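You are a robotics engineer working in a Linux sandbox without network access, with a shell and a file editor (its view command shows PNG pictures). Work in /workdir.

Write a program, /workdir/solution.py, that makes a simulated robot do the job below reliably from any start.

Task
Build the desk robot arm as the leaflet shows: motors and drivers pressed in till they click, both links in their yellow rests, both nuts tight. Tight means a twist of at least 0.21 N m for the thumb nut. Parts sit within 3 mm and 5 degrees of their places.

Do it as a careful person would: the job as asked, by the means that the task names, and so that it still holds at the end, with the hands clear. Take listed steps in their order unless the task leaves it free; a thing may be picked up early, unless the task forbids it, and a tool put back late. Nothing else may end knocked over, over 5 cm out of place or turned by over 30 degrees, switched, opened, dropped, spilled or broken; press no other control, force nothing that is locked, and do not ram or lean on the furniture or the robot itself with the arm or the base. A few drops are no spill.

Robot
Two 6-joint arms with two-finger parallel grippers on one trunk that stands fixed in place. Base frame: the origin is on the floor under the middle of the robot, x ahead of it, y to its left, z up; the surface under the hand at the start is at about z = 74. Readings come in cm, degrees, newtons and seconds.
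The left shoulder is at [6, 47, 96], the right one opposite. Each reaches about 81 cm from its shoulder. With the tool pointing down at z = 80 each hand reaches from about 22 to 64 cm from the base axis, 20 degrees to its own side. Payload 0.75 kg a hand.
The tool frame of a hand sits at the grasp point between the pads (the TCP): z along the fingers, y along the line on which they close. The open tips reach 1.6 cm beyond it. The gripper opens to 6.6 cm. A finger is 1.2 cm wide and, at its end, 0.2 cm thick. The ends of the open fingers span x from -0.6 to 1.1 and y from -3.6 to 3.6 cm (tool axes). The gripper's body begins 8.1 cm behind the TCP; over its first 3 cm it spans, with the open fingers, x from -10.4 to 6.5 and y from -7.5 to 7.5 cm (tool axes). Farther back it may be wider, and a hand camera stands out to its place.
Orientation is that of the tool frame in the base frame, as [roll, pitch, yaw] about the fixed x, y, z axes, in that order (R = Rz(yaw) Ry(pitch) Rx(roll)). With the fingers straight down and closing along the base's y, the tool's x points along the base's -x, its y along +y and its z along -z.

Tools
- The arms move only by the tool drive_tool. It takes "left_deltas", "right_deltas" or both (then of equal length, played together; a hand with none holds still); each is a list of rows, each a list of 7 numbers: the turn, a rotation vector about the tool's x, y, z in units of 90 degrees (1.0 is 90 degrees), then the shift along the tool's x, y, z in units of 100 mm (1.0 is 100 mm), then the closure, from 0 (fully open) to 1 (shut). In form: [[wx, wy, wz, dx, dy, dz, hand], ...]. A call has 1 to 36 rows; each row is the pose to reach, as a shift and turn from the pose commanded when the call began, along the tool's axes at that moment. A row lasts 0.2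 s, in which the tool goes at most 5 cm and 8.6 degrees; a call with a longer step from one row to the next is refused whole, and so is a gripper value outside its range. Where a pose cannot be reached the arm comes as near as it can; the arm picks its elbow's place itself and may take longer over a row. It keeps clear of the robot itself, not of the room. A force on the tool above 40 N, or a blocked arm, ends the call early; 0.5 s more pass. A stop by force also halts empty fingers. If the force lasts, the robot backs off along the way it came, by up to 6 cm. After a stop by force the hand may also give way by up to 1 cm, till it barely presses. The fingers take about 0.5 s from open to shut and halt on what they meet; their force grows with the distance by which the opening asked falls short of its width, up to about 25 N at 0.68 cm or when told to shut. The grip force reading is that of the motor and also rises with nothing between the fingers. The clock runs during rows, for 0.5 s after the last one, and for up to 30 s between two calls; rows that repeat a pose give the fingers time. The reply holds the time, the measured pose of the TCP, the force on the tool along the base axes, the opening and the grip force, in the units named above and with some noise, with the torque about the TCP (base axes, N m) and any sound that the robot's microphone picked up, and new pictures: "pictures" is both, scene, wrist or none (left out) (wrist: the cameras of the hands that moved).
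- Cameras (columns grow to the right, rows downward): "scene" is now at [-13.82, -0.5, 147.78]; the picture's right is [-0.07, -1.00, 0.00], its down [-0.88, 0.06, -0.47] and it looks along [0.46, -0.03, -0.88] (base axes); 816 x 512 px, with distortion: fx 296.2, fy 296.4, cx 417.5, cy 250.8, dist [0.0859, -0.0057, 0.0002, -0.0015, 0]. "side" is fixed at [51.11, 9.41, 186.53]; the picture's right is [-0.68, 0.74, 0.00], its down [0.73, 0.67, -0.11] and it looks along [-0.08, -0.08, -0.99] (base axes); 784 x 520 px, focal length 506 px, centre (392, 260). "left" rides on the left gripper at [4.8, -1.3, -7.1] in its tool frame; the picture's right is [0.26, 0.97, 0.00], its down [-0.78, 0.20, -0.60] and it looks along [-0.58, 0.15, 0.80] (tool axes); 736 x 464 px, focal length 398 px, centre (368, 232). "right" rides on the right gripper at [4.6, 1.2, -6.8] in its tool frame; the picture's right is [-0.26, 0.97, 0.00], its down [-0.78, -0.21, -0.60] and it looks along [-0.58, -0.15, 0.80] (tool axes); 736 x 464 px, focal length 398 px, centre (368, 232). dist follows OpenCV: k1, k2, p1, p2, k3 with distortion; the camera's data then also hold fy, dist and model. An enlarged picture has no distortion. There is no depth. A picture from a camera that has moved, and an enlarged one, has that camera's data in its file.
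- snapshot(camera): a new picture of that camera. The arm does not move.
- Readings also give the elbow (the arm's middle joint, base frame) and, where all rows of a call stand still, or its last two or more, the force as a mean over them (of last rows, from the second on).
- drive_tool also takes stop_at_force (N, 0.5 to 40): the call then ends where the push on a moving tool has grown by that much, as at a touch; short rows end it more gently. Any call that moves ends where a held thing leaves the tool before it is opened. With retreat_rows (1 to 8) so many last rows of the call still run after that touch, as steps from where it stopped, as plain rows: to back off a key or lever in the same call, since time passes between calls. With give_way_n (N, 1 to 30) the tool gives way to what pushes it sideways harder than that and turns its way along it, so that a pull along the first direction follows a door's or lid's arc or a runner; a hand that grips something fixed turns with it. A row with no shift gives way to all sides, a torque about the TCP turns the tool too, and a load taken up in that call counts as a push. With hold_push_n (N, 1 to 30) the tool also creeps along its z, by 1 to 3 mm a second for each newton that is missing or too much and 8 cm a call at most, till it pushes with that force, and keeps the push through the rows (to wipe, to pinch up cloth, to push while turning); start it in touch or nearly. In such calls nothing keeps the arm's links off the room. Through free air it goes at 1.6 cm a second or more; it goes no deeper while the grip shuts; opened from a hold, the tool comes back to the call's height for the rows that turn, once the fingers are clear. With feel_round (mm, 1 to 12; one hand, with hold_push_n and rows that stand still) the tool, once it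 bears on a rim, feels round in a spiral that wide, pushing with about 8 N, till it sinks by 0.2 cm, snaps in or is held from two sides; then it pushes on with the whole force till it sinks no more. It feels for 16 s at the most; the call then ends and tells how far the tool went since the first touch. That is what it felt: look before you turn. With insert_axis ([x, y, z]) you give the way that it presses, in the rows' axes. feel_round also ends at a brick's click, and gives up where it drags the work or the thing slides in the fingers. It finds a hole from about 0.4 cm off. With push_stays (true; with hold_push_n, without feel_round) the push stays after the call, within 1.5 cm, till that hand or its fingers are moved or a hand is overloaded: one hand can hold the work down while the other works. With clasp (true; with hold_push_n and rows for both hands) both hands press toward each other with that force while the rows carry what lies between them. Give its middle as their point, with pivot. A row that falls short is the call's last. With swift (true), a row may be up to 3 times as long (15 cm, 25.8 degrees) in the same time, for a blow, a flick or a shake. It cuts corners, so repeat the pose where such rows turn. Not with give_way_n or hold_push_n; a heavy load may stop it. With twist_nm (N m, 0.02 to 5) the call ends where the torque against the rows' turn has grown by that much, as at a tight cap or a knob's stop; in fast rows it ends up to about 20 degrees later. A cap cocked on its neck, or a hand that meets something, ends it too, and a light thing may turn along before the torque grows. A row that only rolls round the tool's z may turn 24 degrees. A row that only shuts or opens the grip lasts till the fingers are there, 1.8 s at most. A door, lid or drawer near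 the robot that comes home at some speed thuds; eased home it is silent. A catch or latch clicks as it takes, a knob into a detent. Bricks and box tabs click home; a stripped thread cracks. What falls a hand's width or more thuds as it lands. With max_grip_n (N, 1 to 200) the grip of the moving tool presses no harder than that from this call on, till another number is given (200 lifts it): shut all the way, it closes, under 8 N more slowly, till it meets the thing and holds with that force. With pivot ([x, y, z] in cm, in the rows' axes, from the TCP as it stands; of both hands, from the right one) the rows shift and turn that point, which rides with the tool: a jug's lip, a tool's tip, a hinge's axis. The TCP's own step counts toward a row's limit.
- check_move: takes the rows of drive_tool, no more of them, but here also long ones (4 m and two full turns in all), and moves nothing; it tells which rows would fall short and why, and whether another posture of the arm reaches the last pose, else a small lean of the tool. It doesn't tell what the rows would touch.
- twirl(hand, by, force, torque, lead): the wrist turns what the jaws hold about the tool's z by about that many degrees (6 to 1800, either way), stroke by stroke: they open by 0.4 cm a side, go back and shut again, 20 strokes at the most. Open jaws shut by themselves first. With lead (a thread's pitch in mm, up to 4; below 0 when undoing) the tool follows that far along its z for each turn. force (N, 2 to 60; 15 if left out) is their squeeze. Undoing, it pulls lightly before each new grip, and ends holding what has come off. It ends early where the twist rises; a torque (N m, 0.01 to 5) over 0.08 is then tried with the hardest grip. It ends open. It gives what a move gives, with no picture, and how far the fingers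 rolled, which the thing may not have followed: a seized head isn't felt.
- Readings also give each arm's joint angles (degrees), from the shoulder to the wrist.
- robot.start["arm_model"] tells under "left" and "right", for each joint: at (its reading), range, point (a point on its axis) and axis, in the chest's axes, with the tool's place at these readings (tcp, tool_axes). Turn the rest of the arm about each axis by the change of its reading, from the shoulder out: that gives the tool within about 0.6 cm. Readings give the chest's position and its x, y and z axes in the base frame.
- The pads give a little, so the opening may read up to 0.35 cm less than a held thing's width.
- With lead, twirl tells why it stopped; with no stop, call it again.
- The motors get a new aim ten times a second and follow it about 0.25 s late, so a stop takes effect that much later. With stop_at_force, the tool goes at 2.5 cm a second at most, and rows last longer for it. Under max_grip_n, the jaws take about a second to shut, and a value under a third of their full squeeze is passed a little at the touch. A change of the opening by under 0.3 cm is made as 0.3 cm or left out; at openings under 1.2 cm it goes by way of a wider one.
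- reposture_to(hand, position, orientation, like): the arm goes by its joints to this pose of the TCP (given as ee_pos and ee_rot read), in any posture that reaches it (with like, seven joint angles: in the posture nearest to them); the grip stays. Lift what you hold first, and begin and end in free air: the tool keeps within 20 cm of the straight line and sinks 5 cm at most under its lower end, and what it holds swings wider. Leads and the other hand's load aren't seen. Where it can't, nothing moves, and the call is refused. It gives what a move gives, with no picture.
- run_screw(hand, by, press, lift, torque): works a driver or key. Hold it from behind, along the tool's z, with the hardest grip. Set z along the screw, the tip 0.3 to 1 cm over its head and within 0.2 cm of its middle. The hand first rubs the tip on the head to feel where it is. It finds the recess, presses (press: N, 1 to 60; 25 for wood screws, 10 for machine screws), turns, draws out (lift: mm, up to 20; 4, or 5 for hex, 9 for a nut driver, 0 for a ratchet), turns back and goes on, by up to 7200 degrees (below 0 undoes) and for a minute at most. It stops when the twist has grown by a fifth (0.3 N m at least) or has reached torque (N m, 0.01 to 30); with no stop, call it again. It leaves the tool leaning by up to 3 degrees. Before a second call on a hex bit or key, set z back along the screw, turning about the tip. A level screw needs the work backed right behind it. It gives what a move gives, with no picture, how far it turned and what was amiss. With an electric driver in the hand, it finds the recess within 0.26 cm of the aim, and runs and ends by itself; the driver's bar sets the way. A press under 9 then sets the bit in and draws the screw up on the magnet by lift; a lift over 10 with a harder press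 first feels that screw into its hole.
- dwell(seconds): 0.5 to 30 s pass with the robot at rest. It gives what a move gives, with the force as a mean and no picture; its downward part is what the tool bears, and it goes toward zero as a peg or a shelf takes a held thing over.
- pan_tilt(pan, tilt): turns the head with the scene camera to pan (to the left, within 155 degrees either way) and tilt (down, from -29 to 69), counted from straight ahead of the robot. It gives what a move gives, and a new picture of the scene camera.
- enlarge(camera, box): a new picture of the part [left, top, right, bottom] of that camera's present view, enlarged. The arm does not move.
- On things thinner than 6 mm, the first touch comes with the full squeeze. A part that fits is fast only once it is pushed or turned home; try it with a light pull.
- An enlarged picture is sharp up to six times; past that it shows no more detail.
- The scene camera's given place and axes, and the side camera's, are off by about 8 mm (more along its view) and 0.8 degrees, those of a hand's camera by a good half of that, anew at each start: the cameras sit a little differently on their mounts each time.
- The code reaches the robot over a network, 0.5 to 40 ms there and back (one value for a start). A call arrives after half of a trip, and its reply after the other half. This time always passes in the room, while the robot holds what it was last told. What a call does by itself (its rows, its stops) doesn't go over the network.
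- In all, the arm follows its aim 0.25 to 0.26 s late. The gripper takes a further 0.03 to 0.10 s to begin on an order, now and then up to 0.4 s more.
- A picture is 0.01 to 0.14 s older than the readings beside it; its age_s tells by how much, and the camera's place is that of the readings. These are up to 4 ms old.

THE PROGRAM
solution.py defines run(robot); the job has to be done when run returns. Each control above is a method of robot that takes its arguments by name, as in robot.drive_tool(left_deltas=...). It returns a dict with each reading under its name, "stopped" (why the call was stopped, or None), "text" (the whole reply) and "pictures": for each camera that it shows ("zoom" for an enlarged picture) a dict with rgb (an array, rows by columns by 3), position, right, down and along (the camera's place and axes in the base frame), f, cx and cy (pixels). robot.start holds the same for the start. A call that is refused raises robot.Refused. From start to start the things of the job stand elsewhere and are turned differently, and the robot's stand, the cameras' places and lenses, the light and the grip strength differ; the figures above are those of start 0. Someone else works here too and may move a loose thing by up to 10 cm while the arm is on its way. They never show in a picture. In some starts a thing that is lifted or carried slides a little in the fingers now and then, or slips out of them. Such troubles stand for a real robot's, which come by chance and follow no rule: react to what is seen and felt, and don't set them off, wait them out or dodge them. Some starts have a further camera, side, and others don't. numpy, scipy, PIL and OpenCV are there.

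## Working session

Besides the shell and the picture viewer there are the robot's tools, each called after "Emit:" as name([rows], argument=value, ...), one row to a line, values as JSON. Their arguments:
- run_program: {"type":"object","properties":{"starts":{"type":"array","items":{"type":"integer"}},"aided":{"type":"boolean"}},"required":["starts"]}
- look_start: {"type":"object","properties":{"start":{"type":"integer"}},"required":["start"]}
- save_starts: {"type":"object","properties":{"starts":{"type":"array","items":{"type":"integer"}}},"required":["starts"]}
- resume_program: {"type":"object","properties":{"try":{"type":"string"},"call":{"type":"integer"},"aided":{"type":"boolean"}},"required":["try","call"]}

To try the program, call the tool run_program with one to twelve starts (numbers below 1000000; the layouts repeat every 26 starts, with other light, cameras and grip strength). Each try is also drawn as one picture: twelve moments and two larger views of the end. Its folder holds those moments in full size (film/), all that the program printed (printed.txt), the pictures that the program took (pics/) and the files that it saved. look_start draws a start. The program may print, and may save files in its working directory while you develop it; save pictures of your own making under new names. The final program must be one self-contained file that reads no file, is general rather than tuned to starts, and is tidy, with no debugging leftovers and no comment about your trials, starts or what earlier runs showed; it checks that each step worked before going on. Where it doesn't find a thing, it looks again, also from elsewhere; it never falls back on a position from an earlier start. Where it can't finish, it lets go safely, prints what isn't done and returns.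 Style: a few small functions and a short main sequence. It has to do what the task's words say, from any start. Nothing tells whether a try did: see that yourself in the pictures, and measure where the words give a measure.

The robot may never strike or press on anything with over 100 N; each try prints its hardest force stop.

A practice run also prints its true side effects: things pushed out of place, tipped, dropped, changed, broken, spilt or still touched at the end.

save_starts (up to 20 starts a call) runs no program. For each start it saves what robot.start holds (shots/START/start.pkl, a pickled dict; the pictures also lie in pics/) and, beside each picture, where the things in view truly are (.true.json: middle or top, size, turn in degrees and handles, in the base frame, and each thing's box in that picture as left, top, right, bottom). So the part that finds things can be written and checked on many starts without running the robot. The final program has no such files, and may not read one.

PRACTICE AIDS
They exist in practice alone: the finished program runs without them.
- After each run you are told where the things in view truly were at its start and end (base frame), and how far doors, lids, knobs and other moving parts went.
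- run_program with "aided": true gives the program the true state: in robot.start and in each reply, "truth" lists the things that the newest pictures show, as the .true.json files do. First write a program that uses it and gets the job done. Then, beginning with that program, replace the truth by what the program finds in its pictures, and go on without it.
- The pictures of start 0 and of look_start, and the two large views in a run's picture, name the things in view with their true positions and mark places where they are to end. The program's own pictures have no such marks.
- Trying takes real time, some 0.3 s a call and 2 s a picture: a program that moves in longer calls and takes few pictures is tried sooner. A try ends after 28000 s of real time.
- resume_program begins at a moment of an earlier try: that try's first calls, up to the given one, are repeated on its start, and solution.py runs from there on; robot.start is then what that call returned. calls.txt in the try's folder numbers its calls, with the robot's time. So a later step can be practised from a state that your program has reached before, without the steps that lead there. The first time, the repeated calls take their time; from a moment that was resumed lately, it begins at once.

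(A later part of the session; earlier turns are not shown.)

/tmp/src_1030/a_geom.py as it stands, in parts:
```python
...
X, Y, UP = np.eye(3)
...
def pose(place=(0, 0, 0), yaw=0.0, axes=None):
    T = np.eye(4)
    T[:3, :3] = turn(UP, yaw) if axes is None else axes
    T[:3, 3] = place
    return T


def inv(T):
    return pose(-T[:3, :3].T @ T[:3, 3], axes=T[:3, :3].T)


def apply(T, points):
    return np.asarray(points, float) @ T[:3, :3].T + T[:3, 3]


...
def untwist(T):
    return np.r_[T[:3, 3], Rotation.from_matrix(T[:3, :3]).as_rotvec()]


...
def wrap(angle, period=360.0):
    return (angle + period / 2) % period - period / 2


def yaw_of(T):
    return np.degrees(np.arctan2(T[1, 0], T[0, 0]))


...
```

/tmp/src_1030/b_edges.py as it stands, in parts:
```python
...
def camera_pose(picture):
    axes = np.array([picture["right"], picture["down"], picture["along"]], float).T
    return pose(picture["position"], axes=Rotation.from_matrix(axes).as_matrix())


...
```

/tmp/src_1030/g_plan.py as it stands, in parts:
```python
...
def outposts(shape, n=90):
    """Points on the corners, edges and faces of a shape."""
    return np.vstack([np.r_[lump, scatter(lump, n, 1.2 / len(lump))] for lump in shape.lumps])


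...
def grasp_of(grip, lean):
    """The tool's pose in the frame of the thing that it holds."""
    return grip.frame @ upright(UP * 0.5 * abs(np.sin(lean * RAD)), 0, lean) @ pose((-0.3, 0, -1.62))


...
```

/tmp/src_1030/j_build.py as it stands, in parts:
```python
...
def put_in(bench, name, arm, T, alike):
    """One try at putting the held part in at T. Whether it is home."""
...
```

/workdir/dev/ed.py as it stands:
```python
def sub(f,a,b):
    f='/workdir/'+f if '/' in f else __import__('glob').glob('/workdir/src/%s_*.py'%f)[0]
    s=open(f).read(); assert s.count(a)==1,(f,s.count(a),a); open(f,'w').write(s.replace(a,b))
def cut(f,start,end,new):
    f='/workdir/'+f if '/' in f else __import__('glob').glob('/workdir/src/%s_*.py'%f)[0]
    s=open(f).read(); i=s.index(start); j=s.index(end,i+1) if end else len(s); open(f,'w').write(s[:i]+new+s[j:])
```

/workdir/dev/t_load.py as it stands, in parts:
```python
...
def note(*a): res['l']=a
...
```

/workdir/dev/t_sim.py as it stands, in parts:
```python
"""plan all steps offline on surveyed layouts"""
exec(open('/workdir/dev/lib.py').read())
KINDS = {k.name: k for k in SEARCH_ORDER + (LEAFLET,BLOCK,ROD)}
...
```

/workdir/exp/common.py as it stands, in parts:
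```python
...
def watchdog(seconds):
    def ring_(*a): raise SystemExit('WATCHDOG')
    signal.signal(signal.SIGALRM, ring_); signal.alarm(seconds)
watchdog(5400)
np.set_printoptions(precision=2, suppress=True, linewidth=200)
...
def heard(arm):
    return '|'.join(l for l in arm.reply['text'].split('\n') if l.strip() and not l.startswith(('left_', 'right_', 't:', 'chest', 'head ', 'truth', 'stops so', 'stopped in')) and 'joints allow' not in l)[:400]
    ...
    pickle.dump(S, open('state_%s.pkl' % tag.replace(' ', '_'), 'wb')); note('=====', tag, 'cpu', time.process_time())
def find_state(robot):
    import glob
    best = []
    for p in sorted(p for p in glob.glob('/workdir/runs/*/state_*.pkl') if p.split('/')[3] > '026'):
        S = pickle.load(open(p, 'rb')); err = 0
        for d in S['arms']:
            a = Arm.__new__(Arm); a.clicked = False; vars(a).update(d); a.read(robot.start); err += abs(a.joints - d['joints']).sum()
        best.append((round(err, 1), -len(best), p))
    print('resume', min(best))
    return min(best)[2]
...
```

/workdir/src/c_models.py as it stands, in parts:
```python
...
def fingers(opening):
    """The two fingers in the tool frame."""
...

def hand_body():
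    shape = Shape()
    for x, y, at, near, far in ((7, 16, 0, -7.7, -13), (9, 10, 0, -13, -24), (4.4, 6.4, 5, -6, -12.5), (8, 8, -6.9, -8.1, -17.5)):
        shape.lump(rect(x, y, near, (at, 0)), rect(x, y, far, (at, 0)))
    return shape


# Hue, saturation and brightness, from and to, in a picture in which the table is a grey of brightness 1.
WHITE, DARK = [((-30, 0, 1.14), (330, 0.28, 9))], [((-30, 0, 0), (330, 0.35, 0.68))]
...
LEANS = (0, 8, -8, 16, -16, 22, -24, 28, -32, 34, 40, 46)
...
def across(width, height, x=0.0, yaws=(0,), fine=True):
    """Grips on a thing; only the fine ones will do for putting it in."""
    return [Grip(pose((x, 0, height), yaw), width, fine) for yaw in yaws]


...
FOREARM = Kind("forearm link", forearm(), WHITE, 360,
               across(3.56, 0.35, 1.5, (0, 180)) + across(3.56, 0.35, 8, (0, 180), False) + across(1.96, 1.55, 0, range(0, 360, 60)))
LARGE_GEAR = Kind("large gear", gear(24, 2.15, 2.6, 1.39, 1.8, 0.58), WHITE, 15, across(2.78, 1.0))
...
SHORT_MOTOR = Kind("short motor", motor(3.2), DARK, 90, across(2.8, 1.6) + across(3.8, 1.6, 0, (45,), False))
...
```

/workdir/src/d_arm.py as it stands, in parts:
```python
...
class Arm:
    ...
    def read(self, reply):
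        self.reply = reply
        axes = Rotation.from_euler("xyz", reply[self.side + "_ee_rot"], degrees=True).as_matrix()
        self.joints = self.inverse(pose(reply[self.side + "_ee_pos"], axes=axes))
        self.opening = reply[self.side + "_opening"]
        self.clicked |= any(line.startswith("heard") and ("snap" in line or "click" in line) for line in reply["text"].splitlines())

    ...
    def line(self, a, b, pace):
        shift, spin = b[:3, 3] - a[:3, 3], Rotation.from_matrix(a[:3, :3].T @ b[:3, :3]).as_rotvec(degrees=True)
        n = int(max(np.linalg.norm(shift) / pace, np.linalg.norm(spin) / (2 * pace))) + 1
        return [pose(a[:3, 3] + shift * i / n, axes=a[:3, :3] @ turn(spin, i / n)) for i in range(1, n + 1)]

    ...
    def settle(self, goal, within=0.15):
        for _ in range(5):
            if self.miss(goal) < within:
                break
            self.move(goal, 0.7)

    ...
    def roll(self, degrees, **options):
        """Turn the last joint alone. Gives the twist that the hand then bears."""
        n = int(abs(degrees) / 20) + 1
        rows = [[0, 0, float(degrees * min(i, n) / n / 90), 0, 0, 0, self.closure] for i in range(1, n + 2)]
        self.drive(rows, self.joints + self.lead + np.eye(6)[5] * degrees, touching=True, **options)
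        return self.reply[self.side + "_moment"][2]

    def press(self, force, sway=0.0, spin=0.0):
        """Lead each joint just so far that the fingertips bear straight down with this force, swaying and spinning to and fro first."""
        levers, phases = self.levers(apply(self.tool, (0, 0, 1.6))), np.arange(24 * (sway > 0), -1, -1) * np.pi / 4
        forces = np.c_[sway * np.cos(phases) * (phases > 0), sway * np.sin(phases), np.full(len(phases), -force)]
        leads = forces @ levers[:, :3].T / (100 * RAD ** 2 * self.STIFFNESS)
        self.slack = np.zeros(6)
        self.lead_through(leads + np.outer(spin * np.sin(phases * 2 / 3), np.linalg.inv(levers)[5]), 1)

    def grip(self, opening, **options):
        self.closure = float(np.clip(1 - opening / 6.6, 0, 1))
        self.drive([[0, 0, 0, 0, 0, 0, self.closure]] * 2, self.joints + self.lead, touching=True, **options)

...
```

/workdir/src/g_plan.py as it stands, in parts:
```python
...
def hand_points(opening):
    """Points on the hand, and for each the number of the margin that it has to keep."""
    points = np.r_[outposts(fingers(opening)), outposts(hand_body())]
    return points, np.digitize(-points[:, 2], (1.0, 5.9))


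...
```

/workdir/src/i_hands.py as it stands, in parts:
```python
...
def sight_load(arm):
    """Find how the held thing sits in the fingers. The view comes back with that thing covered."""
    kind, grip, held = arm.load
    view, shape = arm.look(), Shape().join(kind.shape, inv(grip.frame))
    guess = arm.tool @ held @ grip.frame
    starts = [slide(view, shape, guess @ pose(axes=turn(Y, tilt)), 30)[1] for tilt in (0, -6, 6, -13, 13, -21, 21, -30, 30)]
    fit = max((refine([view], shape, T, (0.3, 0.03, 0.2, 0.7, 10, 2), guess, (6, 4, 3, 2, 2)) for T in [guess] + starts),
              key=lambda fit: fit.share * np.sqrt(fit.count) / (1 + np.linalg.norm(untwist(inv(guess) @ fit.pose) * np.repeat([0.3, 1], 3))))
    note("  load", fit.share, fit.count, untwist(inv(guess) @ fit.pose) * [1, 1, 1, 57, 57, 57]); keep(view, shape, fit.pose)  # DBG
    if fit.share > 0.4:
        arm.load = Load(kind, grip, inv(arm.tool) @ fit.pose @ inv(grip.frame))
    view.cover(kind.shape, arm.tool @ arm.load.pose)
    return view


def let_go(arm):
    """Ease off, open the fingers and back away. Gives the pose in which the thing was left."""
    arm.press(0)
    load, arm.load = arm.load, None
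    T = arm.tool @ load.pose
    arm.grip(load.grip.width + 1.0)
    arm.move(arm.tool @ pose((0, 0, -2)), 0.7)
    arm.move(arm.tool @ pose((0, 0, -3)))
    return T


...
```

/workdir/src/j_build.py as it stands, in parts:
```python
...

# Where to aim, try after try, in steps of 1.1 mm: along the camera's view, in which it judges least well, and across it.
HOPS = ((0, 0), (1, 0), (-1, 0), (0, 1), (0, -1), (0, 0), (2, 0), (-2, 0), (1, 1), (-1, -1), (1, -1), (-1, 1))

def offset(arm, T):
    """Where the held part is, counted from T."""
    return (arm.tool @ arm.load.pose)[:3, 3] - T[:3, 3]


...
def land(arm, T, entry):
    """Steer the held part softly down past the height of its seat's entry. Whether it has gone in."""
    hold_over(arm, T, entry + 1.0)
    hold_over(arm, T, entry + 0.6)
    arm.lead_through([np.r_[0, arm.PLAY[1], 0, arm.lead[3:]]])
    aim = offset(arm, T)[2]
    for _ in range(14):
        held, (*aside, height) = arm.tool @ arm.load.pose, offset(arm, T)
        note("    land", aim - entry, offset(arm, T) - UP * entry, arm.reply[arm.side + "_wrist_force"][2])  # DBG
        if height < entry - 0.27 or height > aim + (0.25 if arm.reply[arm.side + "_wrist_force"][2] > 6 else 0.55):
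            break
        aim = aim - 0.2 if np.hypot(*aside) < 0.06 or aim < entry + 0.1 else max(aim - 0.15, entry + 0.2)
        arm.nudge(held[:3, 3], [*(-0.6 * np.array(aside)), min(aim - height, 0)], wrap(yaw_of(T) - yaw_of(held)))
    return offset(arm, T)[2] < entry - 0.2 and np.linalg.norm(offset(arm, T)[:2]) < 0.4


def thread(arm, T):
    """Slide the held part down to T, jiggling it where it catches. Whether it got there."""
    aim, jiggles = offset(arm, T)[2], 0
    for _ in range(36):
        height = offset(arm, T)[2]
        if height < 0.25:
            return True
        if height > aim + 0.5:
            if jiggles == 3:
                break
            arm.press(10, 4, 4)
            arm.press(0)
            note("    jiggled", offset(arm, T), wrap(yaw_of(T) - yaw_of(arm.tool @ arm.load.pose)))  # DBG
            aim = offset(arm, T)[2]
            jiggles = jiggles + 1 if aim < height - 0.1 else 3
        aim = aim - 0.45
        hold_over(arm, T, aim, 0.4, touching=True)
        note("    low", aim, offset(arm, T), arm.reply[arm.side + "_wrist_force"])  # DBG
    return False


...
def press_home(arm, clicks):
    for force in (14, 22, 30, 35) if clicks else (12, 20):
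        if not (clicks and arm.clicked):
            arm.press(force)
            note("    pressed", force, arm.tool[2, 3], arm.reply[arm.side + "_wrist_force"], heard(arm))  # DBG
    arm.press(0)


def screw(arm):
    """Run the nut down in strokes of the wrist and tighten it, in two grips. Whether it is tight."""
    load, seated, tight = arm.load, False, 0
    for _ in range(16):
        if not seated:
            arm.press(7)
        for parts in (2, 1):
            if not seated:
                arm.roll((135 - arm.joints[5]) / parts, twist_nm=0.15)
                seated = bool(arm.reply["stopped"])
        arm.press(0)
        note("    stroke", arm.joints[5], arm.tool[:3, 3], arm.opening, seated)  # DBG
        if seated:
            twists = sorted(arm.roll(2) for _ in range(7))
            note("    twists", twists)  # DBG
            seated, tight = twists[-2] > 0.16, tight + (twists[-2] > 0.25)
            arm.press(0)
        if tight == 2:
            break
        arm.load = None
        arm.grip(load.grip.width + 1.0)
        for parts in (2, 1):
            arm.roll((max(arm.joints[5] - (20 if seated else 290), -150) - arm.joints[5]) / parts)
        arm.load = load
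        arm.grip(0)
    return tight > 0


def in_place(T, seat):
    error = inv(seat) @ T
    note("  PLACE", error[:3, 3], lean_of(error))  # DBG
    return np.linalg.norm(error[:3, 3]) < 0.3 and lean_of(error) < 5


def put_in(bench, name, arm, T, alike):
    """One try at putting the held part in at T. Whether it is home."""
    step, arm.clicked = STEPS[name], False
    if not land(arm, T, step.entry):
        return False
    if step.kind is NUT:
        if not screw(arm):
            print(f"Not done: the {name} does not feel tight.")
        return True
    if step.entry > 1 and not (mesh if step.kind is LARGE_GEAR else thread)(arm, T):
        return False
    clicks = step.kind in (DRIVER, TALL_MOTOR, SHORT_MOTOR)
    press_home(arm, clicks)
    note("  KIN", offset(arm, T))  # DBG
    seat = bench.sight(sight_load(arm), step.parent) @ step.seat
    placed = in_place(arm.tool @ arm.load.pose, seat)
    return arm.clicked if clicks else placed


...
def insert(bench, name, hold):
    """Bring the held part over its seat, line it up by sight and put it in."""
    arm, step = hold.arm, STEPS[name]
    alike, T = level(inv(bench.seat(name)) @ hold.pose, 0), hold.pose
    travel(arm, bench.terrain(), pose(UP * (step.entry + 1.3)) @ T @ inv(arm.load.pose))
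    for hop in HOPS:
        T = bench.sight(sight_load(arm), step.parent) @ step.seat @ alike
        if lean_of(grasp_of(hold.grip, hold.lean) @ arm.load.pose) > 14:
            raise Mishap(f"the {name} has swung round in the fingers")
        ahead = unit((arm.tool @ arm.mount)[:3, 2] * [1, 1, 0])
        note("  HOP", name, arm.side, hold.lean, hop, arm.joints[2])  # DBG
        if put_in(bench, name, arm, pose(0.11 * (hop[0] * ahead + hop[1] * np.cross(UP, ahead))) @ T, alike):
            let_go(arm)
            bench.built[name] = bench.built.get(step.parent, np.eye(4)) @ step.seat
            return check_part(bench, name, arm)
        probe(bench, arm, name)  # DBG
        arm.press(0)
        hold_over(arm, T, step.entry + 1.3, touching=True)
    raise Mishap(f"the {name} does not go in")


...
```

```bash
cd /workdir; grep -E "=====" runs/027_start11/log.txt; grep -E "AGAIN" runs/027_start*/log.txt | cut -c1-170
```

```text
59 89 ===== ready cpu 17.80
151 220 ===== near cpu 34.29
192 285 ===== cup cpu 46.75
626 632 ===== first driver cpu 61.48
685 688 ===== second driver cpu 62.60
780 775 ===== shoulder bearing cpu 64.39
833 844 ===== tall motor cpu 65.51
872 888 ===== upper link cpu 66.52
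927 948 ===== shoulder small gear cpu 68.05
966 986 ===== shoulder large gear cpu 69.50
1028 1062 ===== shoulder nut cpu 71.52
1169 1248 ===== elbow bearing cpu 73.13
1295 1400 ===== short motor cpu 85.58
1368 1473 ===== forearm link cpu 88.89
1421 1524 ===== elbow small gear cpu 90.29
1589 1681 ===== elbow large gear cpu 104.68
1630 1728 ===== elbow nut cpu 106.72
1753 1897 ===== bush cpu 108.35
1855 1982 ===== rod cpu 113.43
runs/027_start10/log.txt:81 120 AGAIN the driver is not where it was
runs/027_start10/log.txt:870 1013 AGAIN the nut slipped out of the fingers
runs/027_start10/log.txt:910 1057 AGAIN there is no way to fetch the shoulder nut
runs/027_start10/log.txt:917 1068 AGAIN there is no way to fetch the shoulder nut
runs/027_start10/log.txt:924 1078 AGAIN there is no way to fetch the shoulder nut
runs/027_start10/log.txt:931 1090 AGAIN there is no way to fetch the shoulder nut
runs/027_start11/log.txt:196 291 AGAIN the cup is not where it was
runs/027_start11/log.txt:435 482 AGAIN the cup does not go in
runs/027_start11/log.txt:1475 1579 AGAIN the elbow small gear has swung round in the fingers
runs/027_start11/log.txt:1859 1988 AGAIN the rod is not where it was
runs/027_start11/log.txt:1871 2001 AGAIN the rod is not where it was
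runs/027_start11/log.txt:1883 2014 AGAIN the rod is not where it was
runs/027_start11/log.txt:1895 2027 AGAIN the rod is not where it was
runs/027_start11/log.txt:1907 2040 AGAIN the rod is not where it was
runs/027_start12/log.txt:692 779 AGAIN the base is not where it was
runs/027_start12/log.txt:859 1013 AGAIN the upper link slipped out of the fingers
runs/027_start12/log.txt:975 1267 AGAIN there is no way to fetch the upper link
runs/027_start12/log.txt:995 1316 AGAIN the upper link slipped out of the fingers
runs/027_start12/log.txt:1117 1575 AGAIN there is no way to fetch the upper link
runs/027_start12/log.txt:1233 1822 AGAIN there is no way to fetch the upper link
runs/027_start14/log.txt:82 125 AGAIN the small gear is not where it was
runs/027_start14/log.txt:1239 1378 AGAIN the forearm link has swung round in the fingers
runs/027_start14/log.txt:1694 1902 AGAIN the nut slipped out of the fingers
runs/027_start14/log.txt:1782 2036 AGAIN the elbow nut is not to be seen
runs/027_start14/log.txt:1813 2084 AGAIN the elbow nut is not to be seen
runs/027_start14/log.txt:1844 2132 AGAIN the elbow nut is not to be seen
runs/027_start14/log.txt:1875 2180 AGAIN the elbow nut is not to be seen
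runs/027_start18/log.txt:362 482 AGAIN the first driver has swung round in the fingers
runs/027_start18/log.txt:427 549 AGAIN the first driver has swung round in the fingers
runs/027_start18/log.txt:463 596 AGAIN the first driver has swung round in the fingers
runs/027_start18/log.txt:496 636 AGAIN the first driver has swung round in the fingers
runs/027_start18/log.txt:560 701 AGAIN the first driver has swung round in the fingers
runs/027_start20/log.txt:822 1038 AGAIN there is no way to fetch the upper link
runs/027_start20/log.txt:939 1286 AGAIN there is no way to fetch the upper link
runs/027_start20/log.txt:1057 1540 AGAIN there is no way to fetch the upper link
runs/027_start20/log.txt:1166 1784 AGAIN there is no way to fetch the upper link
runs/027_start20/log.txt:1286 2018 AGAIN there is no way to fetch the upper link
runs/027_start24/log.txt:62 98 AGAIN the cup is not where it was
runs/027_start24/log.txt:736 899 AGAIN the nut slipped out of the fingers
runs/027_start24/log.txt:777 947 AGAIN there is no way to fetch the shoulder nut
runs/027_start24/log.txt:784 958 AGAIN there is no way to fetch the shoulder nut
runs/027_start24/log.txt:791 969 AGAIN there is no way to fetch the shoulder nut
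runs/027_start24/log.txt:798 981 AGAIN there is no way to fetch the shoulder nut
runs/027_start8/log.txt:529 677 AGAIN the second driver has swung round in the fingers
runs/027_start8/log.txt:630 774 AGAIN the bearing slipped out of the fingers
runs/027_start8/log.txt:653 800 AGAIN the bearing slipped out of the fingers
runs/027_start8/log.txt:867 1025 AGAIN the upper link has swung round in the fingers
runs/027_start8/log.txt:932 1091 AGAIN the small gear is not where it was
runs/027_start8/log.txt:1022 1193 AGAIN the large gear slipped out of the fingers
runs/027_start8/log.txt:1324 1574 AGAIN stopped in row 4 (right hand): the force on the tool passed its limit at 40 N (the readings are from after the stop); the commande
runs/027_start8/log.txt:1345 1607 AGAIN stopped in row 3 (right hand): the force on the tool passed its limit at 44 N (the readings are from after the stop); the commande
runs/027_start8/log.txt:1366 1637 AGAIN stopped in row 2 (right hand): the force on the tool passed its limit at 40 N (the readings are from after the stop); the commande
runs/027_start8/log.txt:1387 1667 AGAIN stopped in row 3 (right hand): the force on the tool passed its limit at 41 N (the readings are from after the stop); the commande
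runs/027_start8/log.txt:1408 1697 AGAIN stopped in row 3 (right hand): the force on the tool passed its limit at 41 N (the readings are from after the stop); the commande
```

```bash
cd /workdir; ls runs/027_start11 | grep -v '^v' | head -40; grep -i -n "nut" runs/027_start11/*.txt | grep -v log.txt | cut -c1-300 | head; sed -n 1,6p runs/027_start8/calls.txt | cut -c1-300; grep -n -B12 -A2 "^1324 " runs/027_start8/log.txt | cut -c1-200 | tail -22; sed -n '1318,1326p' runs/027_start8/calls.txt | cut -c1-400
```

```text
calls.txt
film
film.png
layout.pkl
log.txt
pics
printed.txt
solution.py
state_bush.pkl
state_cup.pkl
state_elbow_bearing.pkl
state_elbow_large_gear.pkl
state_elbow_nut.pkl
state_elbow_small_gear.pkl
state_first_driver.pkl
state_forearm_link.pkl
state_near.pkl
state_ready.pkl
state_rod.pkl
state_second_driver.pkl
state_short_motor.pkl
state_shoulder_bearing.pkl
state_shoulder_large_gear.pkl
state_shoulder_nut.pkl
state_shoulder_small_gear.pkl
state_tall_motor.pkl
state_upper_link.pkl
1 2.8 s drive_tool
2 6.4 s drive_tool
3 7.5 s pan_tilt
4 7.5 s enlarge
5 7.5 s enlarge
6 7.6 s enlarge
603-1304 1550   KIN [-0.06 -0.21 -0.31]
604-1306 1551   load 0.68 114 [ 0.24 -0.01  0.31  0.04  1.05  0.  ]
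605-1306 1551   base 0.70 263 [-0.01 -0.02  0.05]
606-1306 1551   part upper link 0.85 130 [ 0.01 -0.05 -0.    0.01 -0.06  0.23]
607-1306 1551   PLACE [ 0.06 -0.09 -0.07] 0.30
608-1312 1556   base 0.65 469 [-0.02  0.05  0.01]
609-1312 1556   CHECK elbow bearing 0.77 120 [ 0.04 -0.03 -0.12  0.15 -0.3  -0.  ]
610-1313 1557 ===== short motor cpu 113.32
611-1313 1557 shift to [ 54. -42.]
612-1313 1557 take short motor right -16 [ 64.15 -25.16]
613-1319 1569   seen 0.76 122 [-0.07 -0.28  0.03 -0.05 -0.06  0.65]
614-1322 1572   seen 0.74 121 [-0.   -0.04 -0.05 -0.08 -0.07  0.  ]
615:1324 1574    STOP drive_tool stopped in row 4 (right hand): the force on the tool passed its limit at 40 N (the readings are from after the stop)
616:1324 1574 AGAIN stopped in row 4 (right hand): the force on the tool passed its limit at 40 N (the readings are from after the stop); the commanded pose is now the measured one
617-1334 1585 survey [36.22 -1.35] -92.06 []
618-1334 1585 shift to [ 57. -42.]
1318 1569.0 s dwell
1319 1569.1 s snapshot
1320 1570.5 s drive_tool
1321 1571.5 s dwell
1322 1571.5 s snapshot
1323 1572.7 s drive_tool
1324 1574.3 s drive_tool
1325 1575.7 s drive_tool
1326 1579.8 s drive_tool
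```

```bash
cd /workdir; grep -E "slipped|swung" -B6 runs/027_start8/log.txt runs/027_start12/log.txt | cut -c1-190 | grep -v " land " | head -90
```

```text
runs/027_start8/log.txt-514 656   load 0.91 57 [-0.06  0.01 -0.02 -0.07 14.5  -0.33]
runs/027_start8/log.txt-514 656   base 0.78 175 [-0.05 -0.02 -0.02]
runs/027_start8/log.txt-514 656   PROBE second driver left kin [-0.03 -0.1   0.63] seen [-0.09  0.28  0.59] tilt 14.97 ahead [ 0.12 -0.7 ]
runs/027_start8/log.txt-518 659   load 0.90 60 [-0.11  0.01 -0.11 -0.12 25.46 -0.24]
runs/027_start8/log.txt-518 659   base 0.73 190 [-0.01 -0.   -0.01]
runs/027_start8/log.txt-523 668   load 0.71 55 [  0.09   0.02   0.09   0.04 -18.54  -0.19]
runs/027_start8/log.txt:529 677 AGAIN the second driver has swung round in the fingers
--
runs/027_start8/log.txt-614 752   CHECK second driver 0.75 91 [ 0.03  0.    0.02  0.24  0.61 -0.22]
runs/027_start8/log.txt-615 753 ===== shoulder bearing cpu 76.08
runs/027_start8/log.txt-615 753 take bearing left 0 [61.41 51.27]
runs/027_start8/log.txt-622 763   seen 0.83 144 [-0.09  0.45 -0.02 -0.03  0.06  0.  ]
runs/027_start8/log.txt-625 765   seen 0.77 144 [ 0.    0.02  0.02  0.02  0.02 -0.  ]
runs/027_start8/log.txt-630 774    STOP drive_tool stopped in row 15 (left hand): the held thing left the tool
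runs/027_start8/log.txt:630 774 AGAIN the bearing slipped out of the fingers
runs/027_start8/log.txt-641 783 survey [36.3  -1.39] -92.37 []
runs/027_start8/log.txt-641 783 take bearing left 0 [47.14 29.01]
runs/027_start8/log.txt-645 791   seen 0.71 143 [ 0.16  0.17 -0.05 -0.    0.02 -0.  ]
runs/027_start8/log.txt-648 794   seen 0.68 144 [-0.02 -0.04  0.07 -0.11  0.02  0.  ]
runs/027_start8/log.txt-653 800    STOP drive_tool stopped in row 4 (left hand): the held thing left the tool
runs/027_start8/log.txt:653 800 AGAIN the bearing slipped out of the fingers
--
runs/027_start8/log.txt-853 1005   load 0.46 271 [-0.43 -0.01 -0.52 -0.55 12.69 -0.78]
runs/027_start8/log.txt-853 1005   base 0.78 188 [ 0.    0.04 -0.01]
runs/027_start8/log.txt-853 1005   PROBE upper link left kin [0.05 0.04 2.88] seen [-0.24  0.45  2.61] tilt 12.15 ahead [ 0.44 -0.48]
runs/027_start8/log.txt-857 1009   load 0.45 266 [-0.19 -0.   -0.3  -0.57 13.05 -0.71]
runs/027_start8/log.txt-857 1009   base 0.72 261 [ 0.02  0.01 -0.  ]
runs/027_start8/log.txt-862 1018   load 0.66 267 [ 0.08  0.    0.38 -0.42  7.27  0.26]
runs/027_start8/log.txt:867 1025 AGAIN the upper link has swung round in the fingers
--
runs/027_start8/log.txt-1005 1170   CHECK shoulder small gear 0.88 103 [ 0.02 -0.    0.02  0.54  0.46 -0.38]
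runs/027_start8/log.txt-1006 1172 ===== shoulder large gear cpu 101.22
runs/027_start8/log.txt-1006 1172 take large gear left 0 [30.01 42.03]
runs/027_start8/log.txt-1012 1183   seen 0.77 182 [ 0.06  0.11  0.01 -0.01 -0.04  0.09]
runs/027_start8/log.txt-1015 1185   seen 0.81 181 [-0.02 -0.02  0.    0.    0.03 -0.01]
runs/027_start8/log.txt-1022 1193    STOP drive_tool stopped in row 6 (left hand): the held thing left the tool
runs/027_start8/log.txt:1022 1193 AGAIN the large gear slipped out of the fingers
--
runs/027_start12/log.txt-841 970   load 0.79 81 [ 0.03  0.04  0.01 -0.08  0.42  0.54]
runs/027_start12/log.txt-846 975 shift to [51.  24.8]
runs/027_start12/log.txt-846 975 take upper link left 0 [60.02 45.27]
runs/027_start12/log.txt-850 1002   seen 0.78 86 [-0.03 -0.04 -0.04 -0.07 -0.17 -0.1 ]
runs/027_start12/log.txt-853 1004   seen 0.78 88 [ 0.02  0.02 -0.05 -0.08 -0.23  0.02]
runs/027_start12/log.txt-859 1013    STOP drive_tool stopped in row 14 (left hand): the held thing left the tool
runs/027_start12/log.txt:859 1013 AGAIN the upper link slipped out of the fingers
--
runs/027_start12/log.txt-983 1271 survey [37.61 -2.24] 89.45 []
runs/027_start12/log.txt-983 1271 shift to [51.  24.8]
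runs/027_start12/log.txt-983 1271 take upper link left 0 [60.41 44.18]
runs/027_start12/log.txt-987 1306   seen 0.78 88 [ 0.05 -0.48  0.01 -0.05  0.13 -0.18]
runs/027_start12/log.txt-990 1309   seen 0.77 86 [-0.02  0.01 -0.03 -0.09 -0.22 -0.04]
runs/027_start12/log.txt-995 1316    STOP drive_tool stopped in row 14 (left hand): the held thing left the tool
runs/027_start12/log.txt:995 1316 AGAIN the upper link slipped out of the fingers
```

```bash
cd /workdir; cat > /tmp/t8.py <<'E'
exec(open('/workdir/dev/lib.py').read())
exec(open('/workdir/exp/common.py').read().split('def find_state')[0].replace('watchdog(5400)',''))
S=pickle.load(open('runs/027_start8/state_short_motor.pkl','rb'))
L={n:T for n,T in S['loose']}
print({n:(T[:3,3].round(1),round(yaw_of(T))) for n,T in L.items()})
d=json.load(open(sorted(glob.glob('runs/027_start8/pics/*_right.json'))[-1])); 
cam=camera_pose(d); a=S['arms'][1]
tool=cam@inv(a['mount'])
print(tool)
M=L['short motor']
for yaw in (0,90,180,270):
  for g in SHORT_MOTOR.grips:
    t=M@pose(yaw=yaw)@grasp_of(g,-16)
    if abs(wrap(yaw_of(t)-yaw_of(tool)))<20: print(yaw,g.width,'rod top in tool',apply(inv(t)@L['rod'],(0,0,11.6)))
E
python3 /tmp/t8.py; grep -i -A25 "truly\|true" runs/027_start8/printed.txt | head -5; ls runs/027_start8/film
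```

```text
{'leaflet': (array([69.3, 12.9, 73.7]), 7), 'block': (array([ 56.4, -29.1,  74. ]), -38), 'rod': (array([ 56.4, -29.1,  74.4]), -38), 'forearm link': (array([ 56.4, -17.5,  74. ]), -164), 'bush': (array([ 34.8, -22.7,  74. ]), -7), 'nut': (array([ 37.7, -30.6,  74. ]), -8), 'small gear': (array([73.1, 51.5, 74. ]), 11), 'large gear': (array([ 30., -33.,  74.]), 1), 'short motor': (array([ 64.2, -25.2,  74. ]), 6)}
[[ -0.97  -0.07   0.24  54.76]
 [ -0.08   1.    -0.02 -42.1 ]
 [ -0.24  -0.03  -0.97  80.98]
 [  0.     0.     0.     1.  ]]
0 2.8 rod top in tool [10.93 -3.14 -5.97]
00_0s.png
01_66s.png
02_118s.png
03_245s.png
04_430s.png
05_611s.png
06_718s.png
07_948s.png
08_1200s.png
09_1554s.png
10_1614s.png
11_1703s.png
```

```bash
cd /workdir; tail -32 runs/027_start8/log.txt | cut -c1-150; ls runs/027_start8/pics | tail -30 | tr '\n' ' '; python3 - <<'E'
import json,glob
for f in sorted(glob.glob('runs/027_start8/pics/*_right.json'))[-14:]:
    d=json.load(open(f)); print(f[-14:],[round(v,1) for v in d['position']],[round(v,2) for v in d['along']])
E
```

```text
1322 1572   seen 0.74 121 [-0.   -0.04 -0.05 -0.08 -0.07  0.  ]
1324 1574    STOP drive_tool stopped in row 4 (right hand): the force on the tool passed its limit at 40 N (the readings are from after the stop)
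1324 1574 AGAIN stopped in row 4 (right hand): the force on the tool passed its limit at 40 N (the readings are from after the stop); the commanded po
1334 1585 survey [36.22 -1.35] -92.06 []
1334 1585 shift to [ 57. -42.]
1334 1585 take short motor right 28 [ 64.21 -25.16]
1339 1601   seen 0.83 136 [ 0.14  0.39 -0.09  0.01 -0.17  0.5 ]
1342 1603   seen 0.77 134 [-0.04  0.01  0.03 -0.   -0.13 -0.23]
1345 1607    STOP drive_tool stopped in row 3 (right hand): the force on the tool passed its limit at 44 N (the readings are from after the stop)
1345 1607 AGAIN stopped in row 3 (right hand): the force on the tool passed its limit at 44 N (the readings are from after the stop); the commanded po
1354 1614 survey [36.22 -1.35] -92.08 []
1354 1614 shift to [ 57. -42.]
1354 1614 take short motor right 28 [ 64.2  -25.16]
1359 1630   seen 0.79 136 [ 0.11  0.4  -0.07 -0.04 -0.05  0.36]
1362 1632   seen 0.73 134 [-0.04 -0.01  0.   -0.05 -0.1  -0.08]
1366 1637    STOP drive_tool stopped in row 2 (right hand): the force on the tool passed its limit at 40 N (the readings are from after the stop)
1366 1637 AGAIN stopped in row 2 (right hand): the force on the tool passed its limit at 40 N (the readings are from after the stop); the commanded po
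1375 1644 survey [36.22 -1.35] -92.07 []
1375 1644 shift to [ 57. -42.]
1375 1644 take short motor right 28 [ 64.21 -25.16]
1380 1660   seen 0.79 136 [ 0.13  0.4  -0.06 -0.01 -0.08  0.33]
1383 1663   seen 0.79 134 [-0.04 -0.   -0.02 -0.04 -0.08  0.18]
1387 1667    STOP drive_tool stopped in row 3 (right hand): the force on the tool passed its limit at 41 N (the readings are from after the stop)
1387 1667 AGAIN stopped in row 3 (right hand): the force on the tool passed its limit at 41 N (the readings are from after the stop); the commanded po
1396 1674 survey [36.22 -1.35] -92.06 []
1396 1674 shift to [ 57. -42.]
1396 1674 take short motor right 22 [ 64.21 -25.16]
1401 1690   seen 0.77 136 [ 0.12  0.38 -0.1   0.03 -0.09  0.49]
1404 1692   seen 0.79 136 [-0.01  0.01  0.01 -0.04 -0.11 -0.14]
1408 1697    STOP drive_tool stopped in row 3 (right hand): the force on the tool passed its limit at 41 N (the readings are from after the stop)
1408 1697 AGAIN stopped in row 3 (right hand): the force on the tool passed its limit at 41 N (the readings are from after the stop); the commanded po
1408 1697 Stopped too many tries
932_left.json 932_left.png 935_left.json 935_left.png 946_left.json 946_left.png 970_left.json 970_left.png 976_left.json 976_left.png 983_left.json 983_left.png 986_left.json 986_left.png 989_scene.json 989_scene.png 990_zoom.json 990_zoom.png 991_zoom.json 991_zoom.png 992_zoom.json 992_zoom.png 993_zoom.json 993_zoom.png 994_zoom.json 994_zoom.png 995_zoom.json 995_zoom.png 999_right.json 999_right.png 260_right.json [42.2, -4.1, 91.1] [0.49, 0.74, -0.45]
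300_right.json [40.3, -5.4, 92.7] [0.48, 0.66, -0.57]
342_right.json [31.4, 0.1, 92.4] [0.65, -0.54, -0.54]
384_right.json [24.2, -19.1, 93.9] [0.45, 0.35, -0.82]
387_right.json [42.6, -20.4, 94.3] [-0.33, 0.49, -0.81]
391_right.json [29.3, -18.8, 95.5] [0.2, 0.65, -0.73]
394_right.json [21.0, -4.8, 95.0] [0.58, 0.14, -0.8]
397_right.json [25.1, 2.3, 94.0] [0.47, -0.39, -0.79]
438_right.json [41.5, -8.3, 87.7] [0.63, 0.47, -0.62]
441_right.json [42.0, -8.0, 84.7] [0.62, 0.47, -0.63]
450_right.json [28.6, -18.2, 85.6] [0.51, 0.6, -0.62]
466_right.json [28.7, -17.9, 84.4] [0.52, 0.57, -0.63]
472_right.json [28.1, -19.0, 89.3] [0.53, 0.56, -0.63]
999_right.json [48.1, -41.3, 86.4] [0.76, -0.13, -0.63]
```

```bash
cd /workdir; cat > /tmp/t8.py <<'E'
exec(open('/workdir/dev/lib.py').read())
S=pickle.load(open('runs/027_start8/state_short_motor.pkl','rb'))
L={n:T for n,T in S['loose']}
a=S['arms'][1]; M=L['short motor']
fs=sorted(glob.glob('runs/027_start8/pics/*_right.json'),key=lambda f:int(f.split('/')[-1].split('_')[0]))[-10:]
for f in fs:
  d=json.load(open(f)); tool=camera_pose(d)@inv(a['mount'])
  best=min(((np.linalg.norm(untwist(inv(tool)@M@pose(yaw=yaw)@grasp_of(g,l))[3:]),yaw,g.width,l,M@pose(yaw=yaw)@grasp_of(g,l)) for yaw in (0,90,180,270) for g in SHORT_MOTOR.grips for l in LEANS),key=lambda b:b[0])
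  print(f[-15:],tool[:3,3],best[:4],'rod top in tool',apply(inv(best[4])@L['rod'],(0,0,11.6)))
E
python3 /tmp/t8.py; python3 -c "
from PIL import Image
im=Image.open('/workdir/runs/027_start8/film/09_1554s.png'); print(im.size)"
```

```text
1379_right.json [ 61.85 -24.26  82.31] (np.float64(0.07847507188385106), 90, 3.8, -16) rod top in tool [-0.27  7.96 -9.18]
1382_right.json [ 63.   -24.79  79.55] (np.float64(0.08986922383022027), 90, 3.8, -16) rod top in tool [-0.27  7.96 -9.18]
1399_right.json [ 61.89 -23.68  82.32] (np.float64(0.07860762051497482), 270, 3.8, 28) rod top in tool [-1.34 -7.96 -8.98]
1402_right.json [ 63.67 -24.6   79.52] (np.float64(0.078159498104584), 270, 3.8, 28) rod top in tool [-1.34 -7.96 -8.98]
1419_right.json [ 61.91 -23.65  82.  ] (np.float64(0.07731927837806966), 270, 3.8, 28) rod top in tool [-1.34 -7.96 -8.98]
1422_right.json [ 63.52 -24.61  79.48] (np.float64(0.08295778878640157), 270, 3.8, 28) rod top in tool [-1.34 -7.96 -8.98]
1440_right.json [ 62.16 -23.66  82.05] (np.float64(0.07864869010122147), 270, 3.8, 28) rod top in tool [-1.34 -7.96 -8.98]
1443_right.json [ 63.57 -24.76  79.45] (np.float64(0.07738207375556753), 270, 3.8, 28) rod top in tool [-1.34 -7.96 -8.98]
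1461_right.json [ 62.41 -24.14  82.07] (np.float64(0.07643578061504218), 270, 3.8, 22) rod top in tool [-0.24 -7.96 -9.14]
1464_right.json [ 63.97 -25.04  79.61] (np.float64(0.07891616219806658), 270, 3.8, 22) rod top in tool [-0.24 -7.96 -9.14]
(640, 400)
```

```bash
cd /workdir; cp -r src /tmp/src_1040; cat > /tmp/e1.py <<'E'
exec(open('/workdir/dev/ed.py').read())
cut('c','def hand_body():','# Hue, saturation','''def hand_body():
    """Points all through the boxes that make up the hand behind its fingers."""
    boxes = ((-3.5, 3.5, 8, -7.7, -13), (-4.5, 4.5, 5, -13, -24), (2.8, 7.2, 3.2, -6, -12.5), (-10.9, -2.9, 4, -8.1, -17.5))
    return np.vstack([np.mgrid[back:front:6j, -side:side:(1.3 * side + 1) * 1j, near:far:4j].reshape(3, -1).T
                      for back, front, side, near, far in boxes])


''')
sub('g','outposts(hand_body())]','hand_body()]')
sub('c','across(1.96, 1.55, 0, range(0, 360, 60)))','across(1.96, 1.55, 0, (60, 120, 240, 300)))')
sub('i','(0.3, 0.03, 0.2, 0.7, 10, 2)','(0.3, 0.05, 0.2, 0.7, 10, 2)')
# easing
sub('i','''    arm.press(0)
    load, arm.load''','''    arm.press(4)
    load, arm.load''')
sub('j','''heard(arm))  # DBG
    arm.press(0)''','''heard(arm))  # DBG
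    arm.press(4)''')
sub('j','''            arm.press(10, 4, 4)
            arm.press(0)''','''            arm.press(10, 4, 4)
            arm.press(3)''')
# landing
sub('j','''    for _ in range(14):
        held''','''    for tried in range(16):
        held''')
sub('j','np.hypot(*aside) < 0.06 or','np.hypot(*aside) < 0.05 + 0.012 * tried or')
cut('j','# Where to aim, try after','def offset','''# Where to aim, try after try, in steps of 0.9 mm: along the camera's view, in which it judges least well, and across it.
HOPS = ((0, 0), (0, 0), (1, 0), (-1, 0), (0, 1), (0, -1), (0, 0), (2, 0), (-2, 0), (1, 1), (-1, -1), (1, -1), (-1, 1))


''')
sub('j','pose(0.11 * (hop','pose(0.09 * (hop')
cut('j','def screw(arm):','def in_place','''def regrip(arm, grip, place, back):
    """Open, turn the wrist back, line the hand up with the nut at this place and close again."""
    arm.grip(grip.width + 1.0)
    for parts in (2, 1):
        arm.roll((max(arm.joints[5] - back, -150) - arm.joints[5]) / parts)
    grasp = grasp_of(grip, 0)
    arm.settle(pose(place, yaw_of(arm.tool @ inv(grasp))) @ grasp, 0.25)
    arm.grip(0)
    return abs(arm.opening - grip.width + 0.1) < 0.35


def screw(arm, T):
    """Run the nut down its post in strokes of the wrist and tighten it in several grips. Whether it is tight."""
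    load, arm.load, seated, tight = arm.load, None, False, 0
    for stroke in range(20):
        if stroke and not regrip(arm, load.grip, T[:3, 3] + UP * max(0.9 - 0.13 * stroke, 0), 20 if seated else 290):
            continue
        if not seated:
            arm.press(7)
        for parts in (2, 1):
            if not seated:
                arm.roll((135 - arm.joints[5]) / parts, twist_nm=0.15)
                seated = bool(arm.reply["stopped"])
        note("    stroke", arm.joints[5], (arm.tool @ load.pose)[:3, 3] - T[:3, 3], arm.opening, seated)  # DBG
        if seated:
            twists = [arm.roll(2) for _ in range(7)]
            note("    twists", twists)  # DBG
            twist_nm = sorted(twists)[-2]
            seated, tight = twist_nm > 0.16, tight + (twist_nm > 0.25) + (twist_nm > 0.33)
        arm.press(2)
        if tight >= 3:
            break
    arm.load = load
    return tight > 0


''')
sub('j','if not screw(arm):','if not screw(arm, T):')
sub('j','def put_in(bench, name, arm, T, alike):','def put_in(bench, name, arm, T):')
sub('j','@ T, alike):\n','@ T):\n')
E
python3 /tmp/e1.py; grep -n "def gear" -A12 src/c_models.py; ls runs/027_start11/v14[3-7]*
```

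```text
86:def gear(teeth, root, tip, hub, top, bore):
87-    shape = turned([(hub - 0.05, top), (bore, top), (hub, 0.8)], [(hub, 0.8, top)])
88-    shape.drum(tip, 0, 0.8)
89-    for k in range(teeth):
90-        for side in (-1, 1):
91-            flank = np.c_[np.linspace(root, tip, 3), side * np.array([0.165, 0.145, 0.06]), [0.8] * 3]
92-            flank = apply(pose(yaw=k * 360 / teeth), flank)
93-            shape.line(flank[0], flank[1], 1)
94-            shape.line(flank[1], flank[2], 1)
95-    return shape
96-
97-
98-def motor(top):
runs/027_start11/v1437.jpg
runs/027_start11/v1447.jpg
runs/027_start11/v1451.jpg
runs/027_start11/v1462.jpg
runs/027_start11/v1466.jpg
runs/027_start11/v1470.jpg
```

```bash
cd /workdir; sed -n '/^1421 /,/^1475 /p' runs/027_start11/log.txt | grep -v " land " | cut -c1-150; python3 - <<'E'
from PIL import Image
ims=[Image.open('/workdir/runs/027_start11/v%s.jpg'%n).crop((300,150,800,600)) for n in ('1437','1451','1462','1466')]
M=Image.new('RGB',(1000,900))
for i,im in enumerate(ims): M.paste(im,(i%2*500,i//2*450))
M.save('/tmp/m.png')
E
```

```text
1421 1524 ===== elbow small gear cpu 90.29
1421 1524 take small gear right 0 [ 46.89 -26.52]
1426 1530   seen 0.79 112 [ 0.11 -0.19  0.04 -0.09 -0.06 -0.64]
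1429 1532   seen 0.77 108 [ 0.02 -0.04 -0.   -0.02 -0.01  0.08]
1437 1542   load 0.63 68 [-0.08  0.   -0.14 -0.1   0.46  4.18]
1437 1542   base 0.64 603 [ 0.    0.02 -0.02]
1437 1542   part short motor 0.62 66 [-0.   -0.03 -0.    0.01  0.    0.02]
1437 1542   HOP elbow small gear right 0 (0, 0) 35.76
1447 1550   load 0.74 69 [ 0.05 -0.01 -0.07 -0.03 -2.26  1.23]
1447 1550   base 0.64 588 [ 0.02  0.03 -0.03]
1447 1550   part short motor 0.55 55 [ 0.01  0.01  0.   -0.    0.   -0.02]
1447 1550   PROBE elbow small gear right kin [0.05 0.14 1.65] seen [0.08 0.29 1.59] tilt 1.89 ahead [0.54 0.26]
1451 1554   load 0.75 69 [ 0.07 -0.02 -0.12  0.05 -1.44  1.16]
1451 1554   base 0.66 603 [ 0.02  0.   -0.01]
1451 1554   part short motor 0.57 65 [ 0.01  0.01  0.   -0.    0.   -0.07]
1451 1554   HOP elbow small gear right 0 (1, 0) 35.19
1462 1563   load 0.67 64 [-0.06 -0.01  0.02  0.08 13.25  0.37]
1462 1563   base 0.65 553 [-0.02  0.01 -0.03]
1462 1563   part short motor 0.48 56 [ 0.01  0.01  0.    0.    0.   -0.06]
1462 1563   PROBE elbow small gear right kin [0.37 0.35 1.31] seen [0.15 0.21 1.36] tilt 12.92 ahead [0.55 0.23]
1466 1567   load 0.73 63 [-0.06 -0.02  0.02  0.16 14.82  0.58]
1466 1567   base 0.65 592 [-0.   -0.02 -0.02]
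1466 1567   part short motor 0.46 45 [ 0.    0.    0.   -0.01  0.   -0.01]
1470 1573   load 0.67 64 [-0.01  0.    0.    0.14  0.86 -0.  ]
1475 1579 AGAIN the elbow small gear has swung round in the fingers
```

View /tmp/m.png

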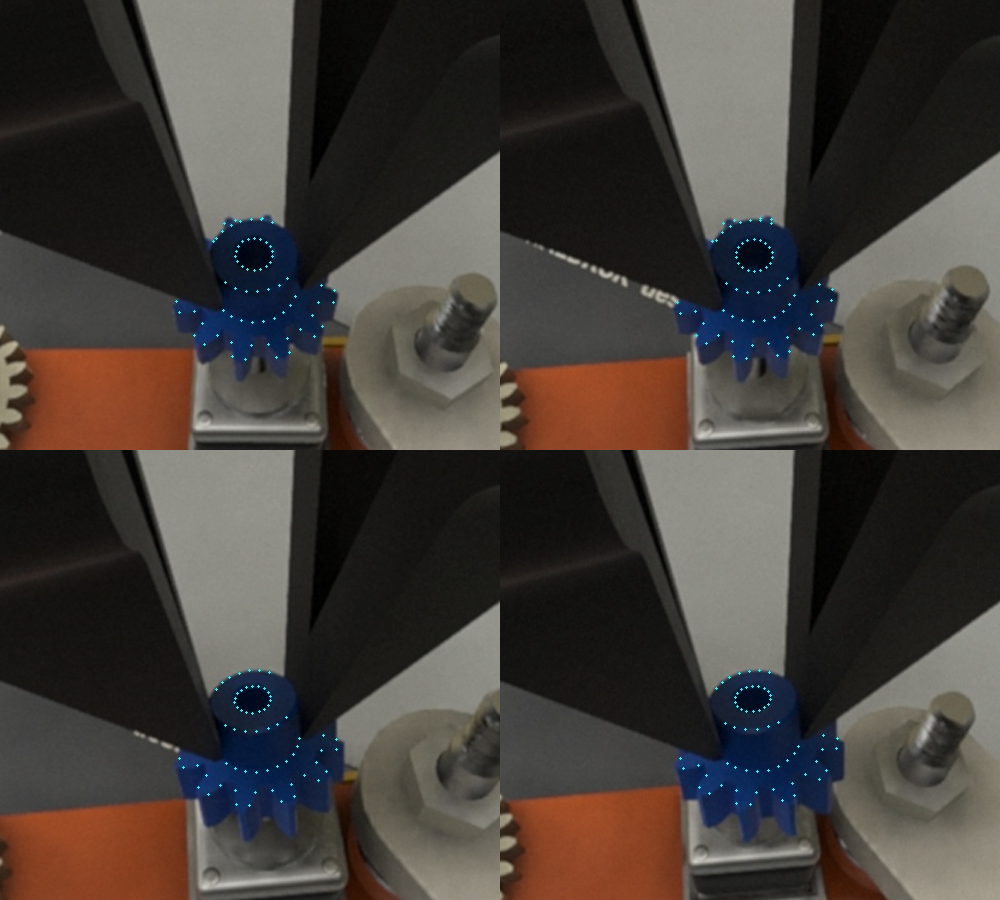

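```bash
cd /workdir; cat > /tmp/e2.py <<'E'
exec(open('/workdir/dev/ed.py').read())
cut('c','    for k in range(teeth):','def motor','''    for k in range(teeth):
        left, right = (apply(pose(yaw=k * 360 / teeth), np.c_[np.linspace(root, tip, 3), side * np.array([0.165, 0.145, 0.06]), [0.8] * 3])
                       for side in (-1, 1))
        for a, b, c in (left, right):
            shape.line(a, b, 1)
            shape.line(b, c, 1)
            shape.line(c, c - 0.8 * UP, 1)
        shape.line(left[2] - 0.8 * UP, right[2] - 0.8 * UP, 1)
    return shape


''')
E
python3 /tmp/e2.py; cat dev/t_load.py; python3 dev/t_load.py "small gear" 027_start11 027_start14 027_start8 2>&1 | tail -40
```

```text
"""t_load.py KIND runs...: refit held parts in the pictures of old runs"""
exec(open('/workdir/dev/lib.py').read())
KINDS = {k.name: k for k in SEARCH_ORDER + (LEAFLET,BLOCK,ROD)}
def cases(run,name):
    snaps=[int(l.split()[0]) for l in open(f'{run}/calls.txt') if 'snapshot' in l]
    fs=sorted([f for f in glob.glob(f'{run}/pics/*.png') if f.endswith(('left.png','right.png')) and '/000_' not in f],key=lambda f:int(f.split('/')[-1].split('_')[0]))
    pic=dict(zip(snaps,fs)); S=pickle.load(open(f'{run}/state_cup.pkl','rb')); cur=None
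    for l in open(f'{run}/log.txt'):
        w=l.split()
        if len(w)>2 and w[2]=='take':
            k=[i for i,x in enumerate(w) if x in('left','right')][0]; cur=(' '.join(w[3:k]),w[k],int(w[k+1])); first=True
        if len(w)>2 and w[2]=='load' and cur[0]==name:
            yield int(w[0]),pic[int(w[0])],[a for a in S['arms'] if a['side']==cur[1]][0]['mount'],cur[2],first,' '.join(w[3:]); first=False
class Stub:
    tool=np.eye(4)
    def look(s):
        v=View(s.pic,s.mount); v.cover(fingers(s.load.grip.width-.15),s.tool); s.view=View(s.pic,s.mount); s.view.mask=v.mask.copy(); return v
res={}
def note(*a): res['l']=a
if __name__=='__main__':
    kind=KINDS[sys.argv[1]]; ims=[]; labs=[]
    for run in sys.argv[2:]:
        for call,f,mount,lean,first,old in cases(run,kind.name):
            a=Stub(); a.pic=load_pic(f); a.mount=mount; out=[]
            for grip in (kind.grips if first else [best]):
                a.load=Load(kind,grip,inv(grasp_of(grip,lean))); sight_load(a); out.append((res['l'][1],res['l'],grip,a.load,a.view))
            _,l,best,load,view=max(out,key=lambda o:o[0])
            print(run[-7:],call,best.width,'%.2f'%l[1],l[2],l[3],'| old',old)
            ims.append(overlay(view,kind.shape,load.pose,k=3,crop=14)); labs.append('%d %.2f %.0f'%(call,l[1],l[3][4]))
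    tile(ims[::max(1,len(ims)//24)][:24],6,size=(300,400),labels=labs[::max(1,len(ims)//24)])
Traceback (most recent call last):
  File "/workdir/dev/t_load.py", line 23, in <module>
    for call,f,mount,lean,first,old in cases(run,kind.name):
                                       ~~~~~^^^^^^^^^^^^^^^
  File "/workdir/dev/t_load.py", line 5, in cases
    snaps=[int(l.split()[0]) for l in open(f'{run}/calls.txt') if 'snapshot' in l]
                                      ~~~~^^^^^^^^^^^^^^^^^^^^
FileNotFoundError: [Errno 2] No such file or directory: '027_start11/calls.txt'
```

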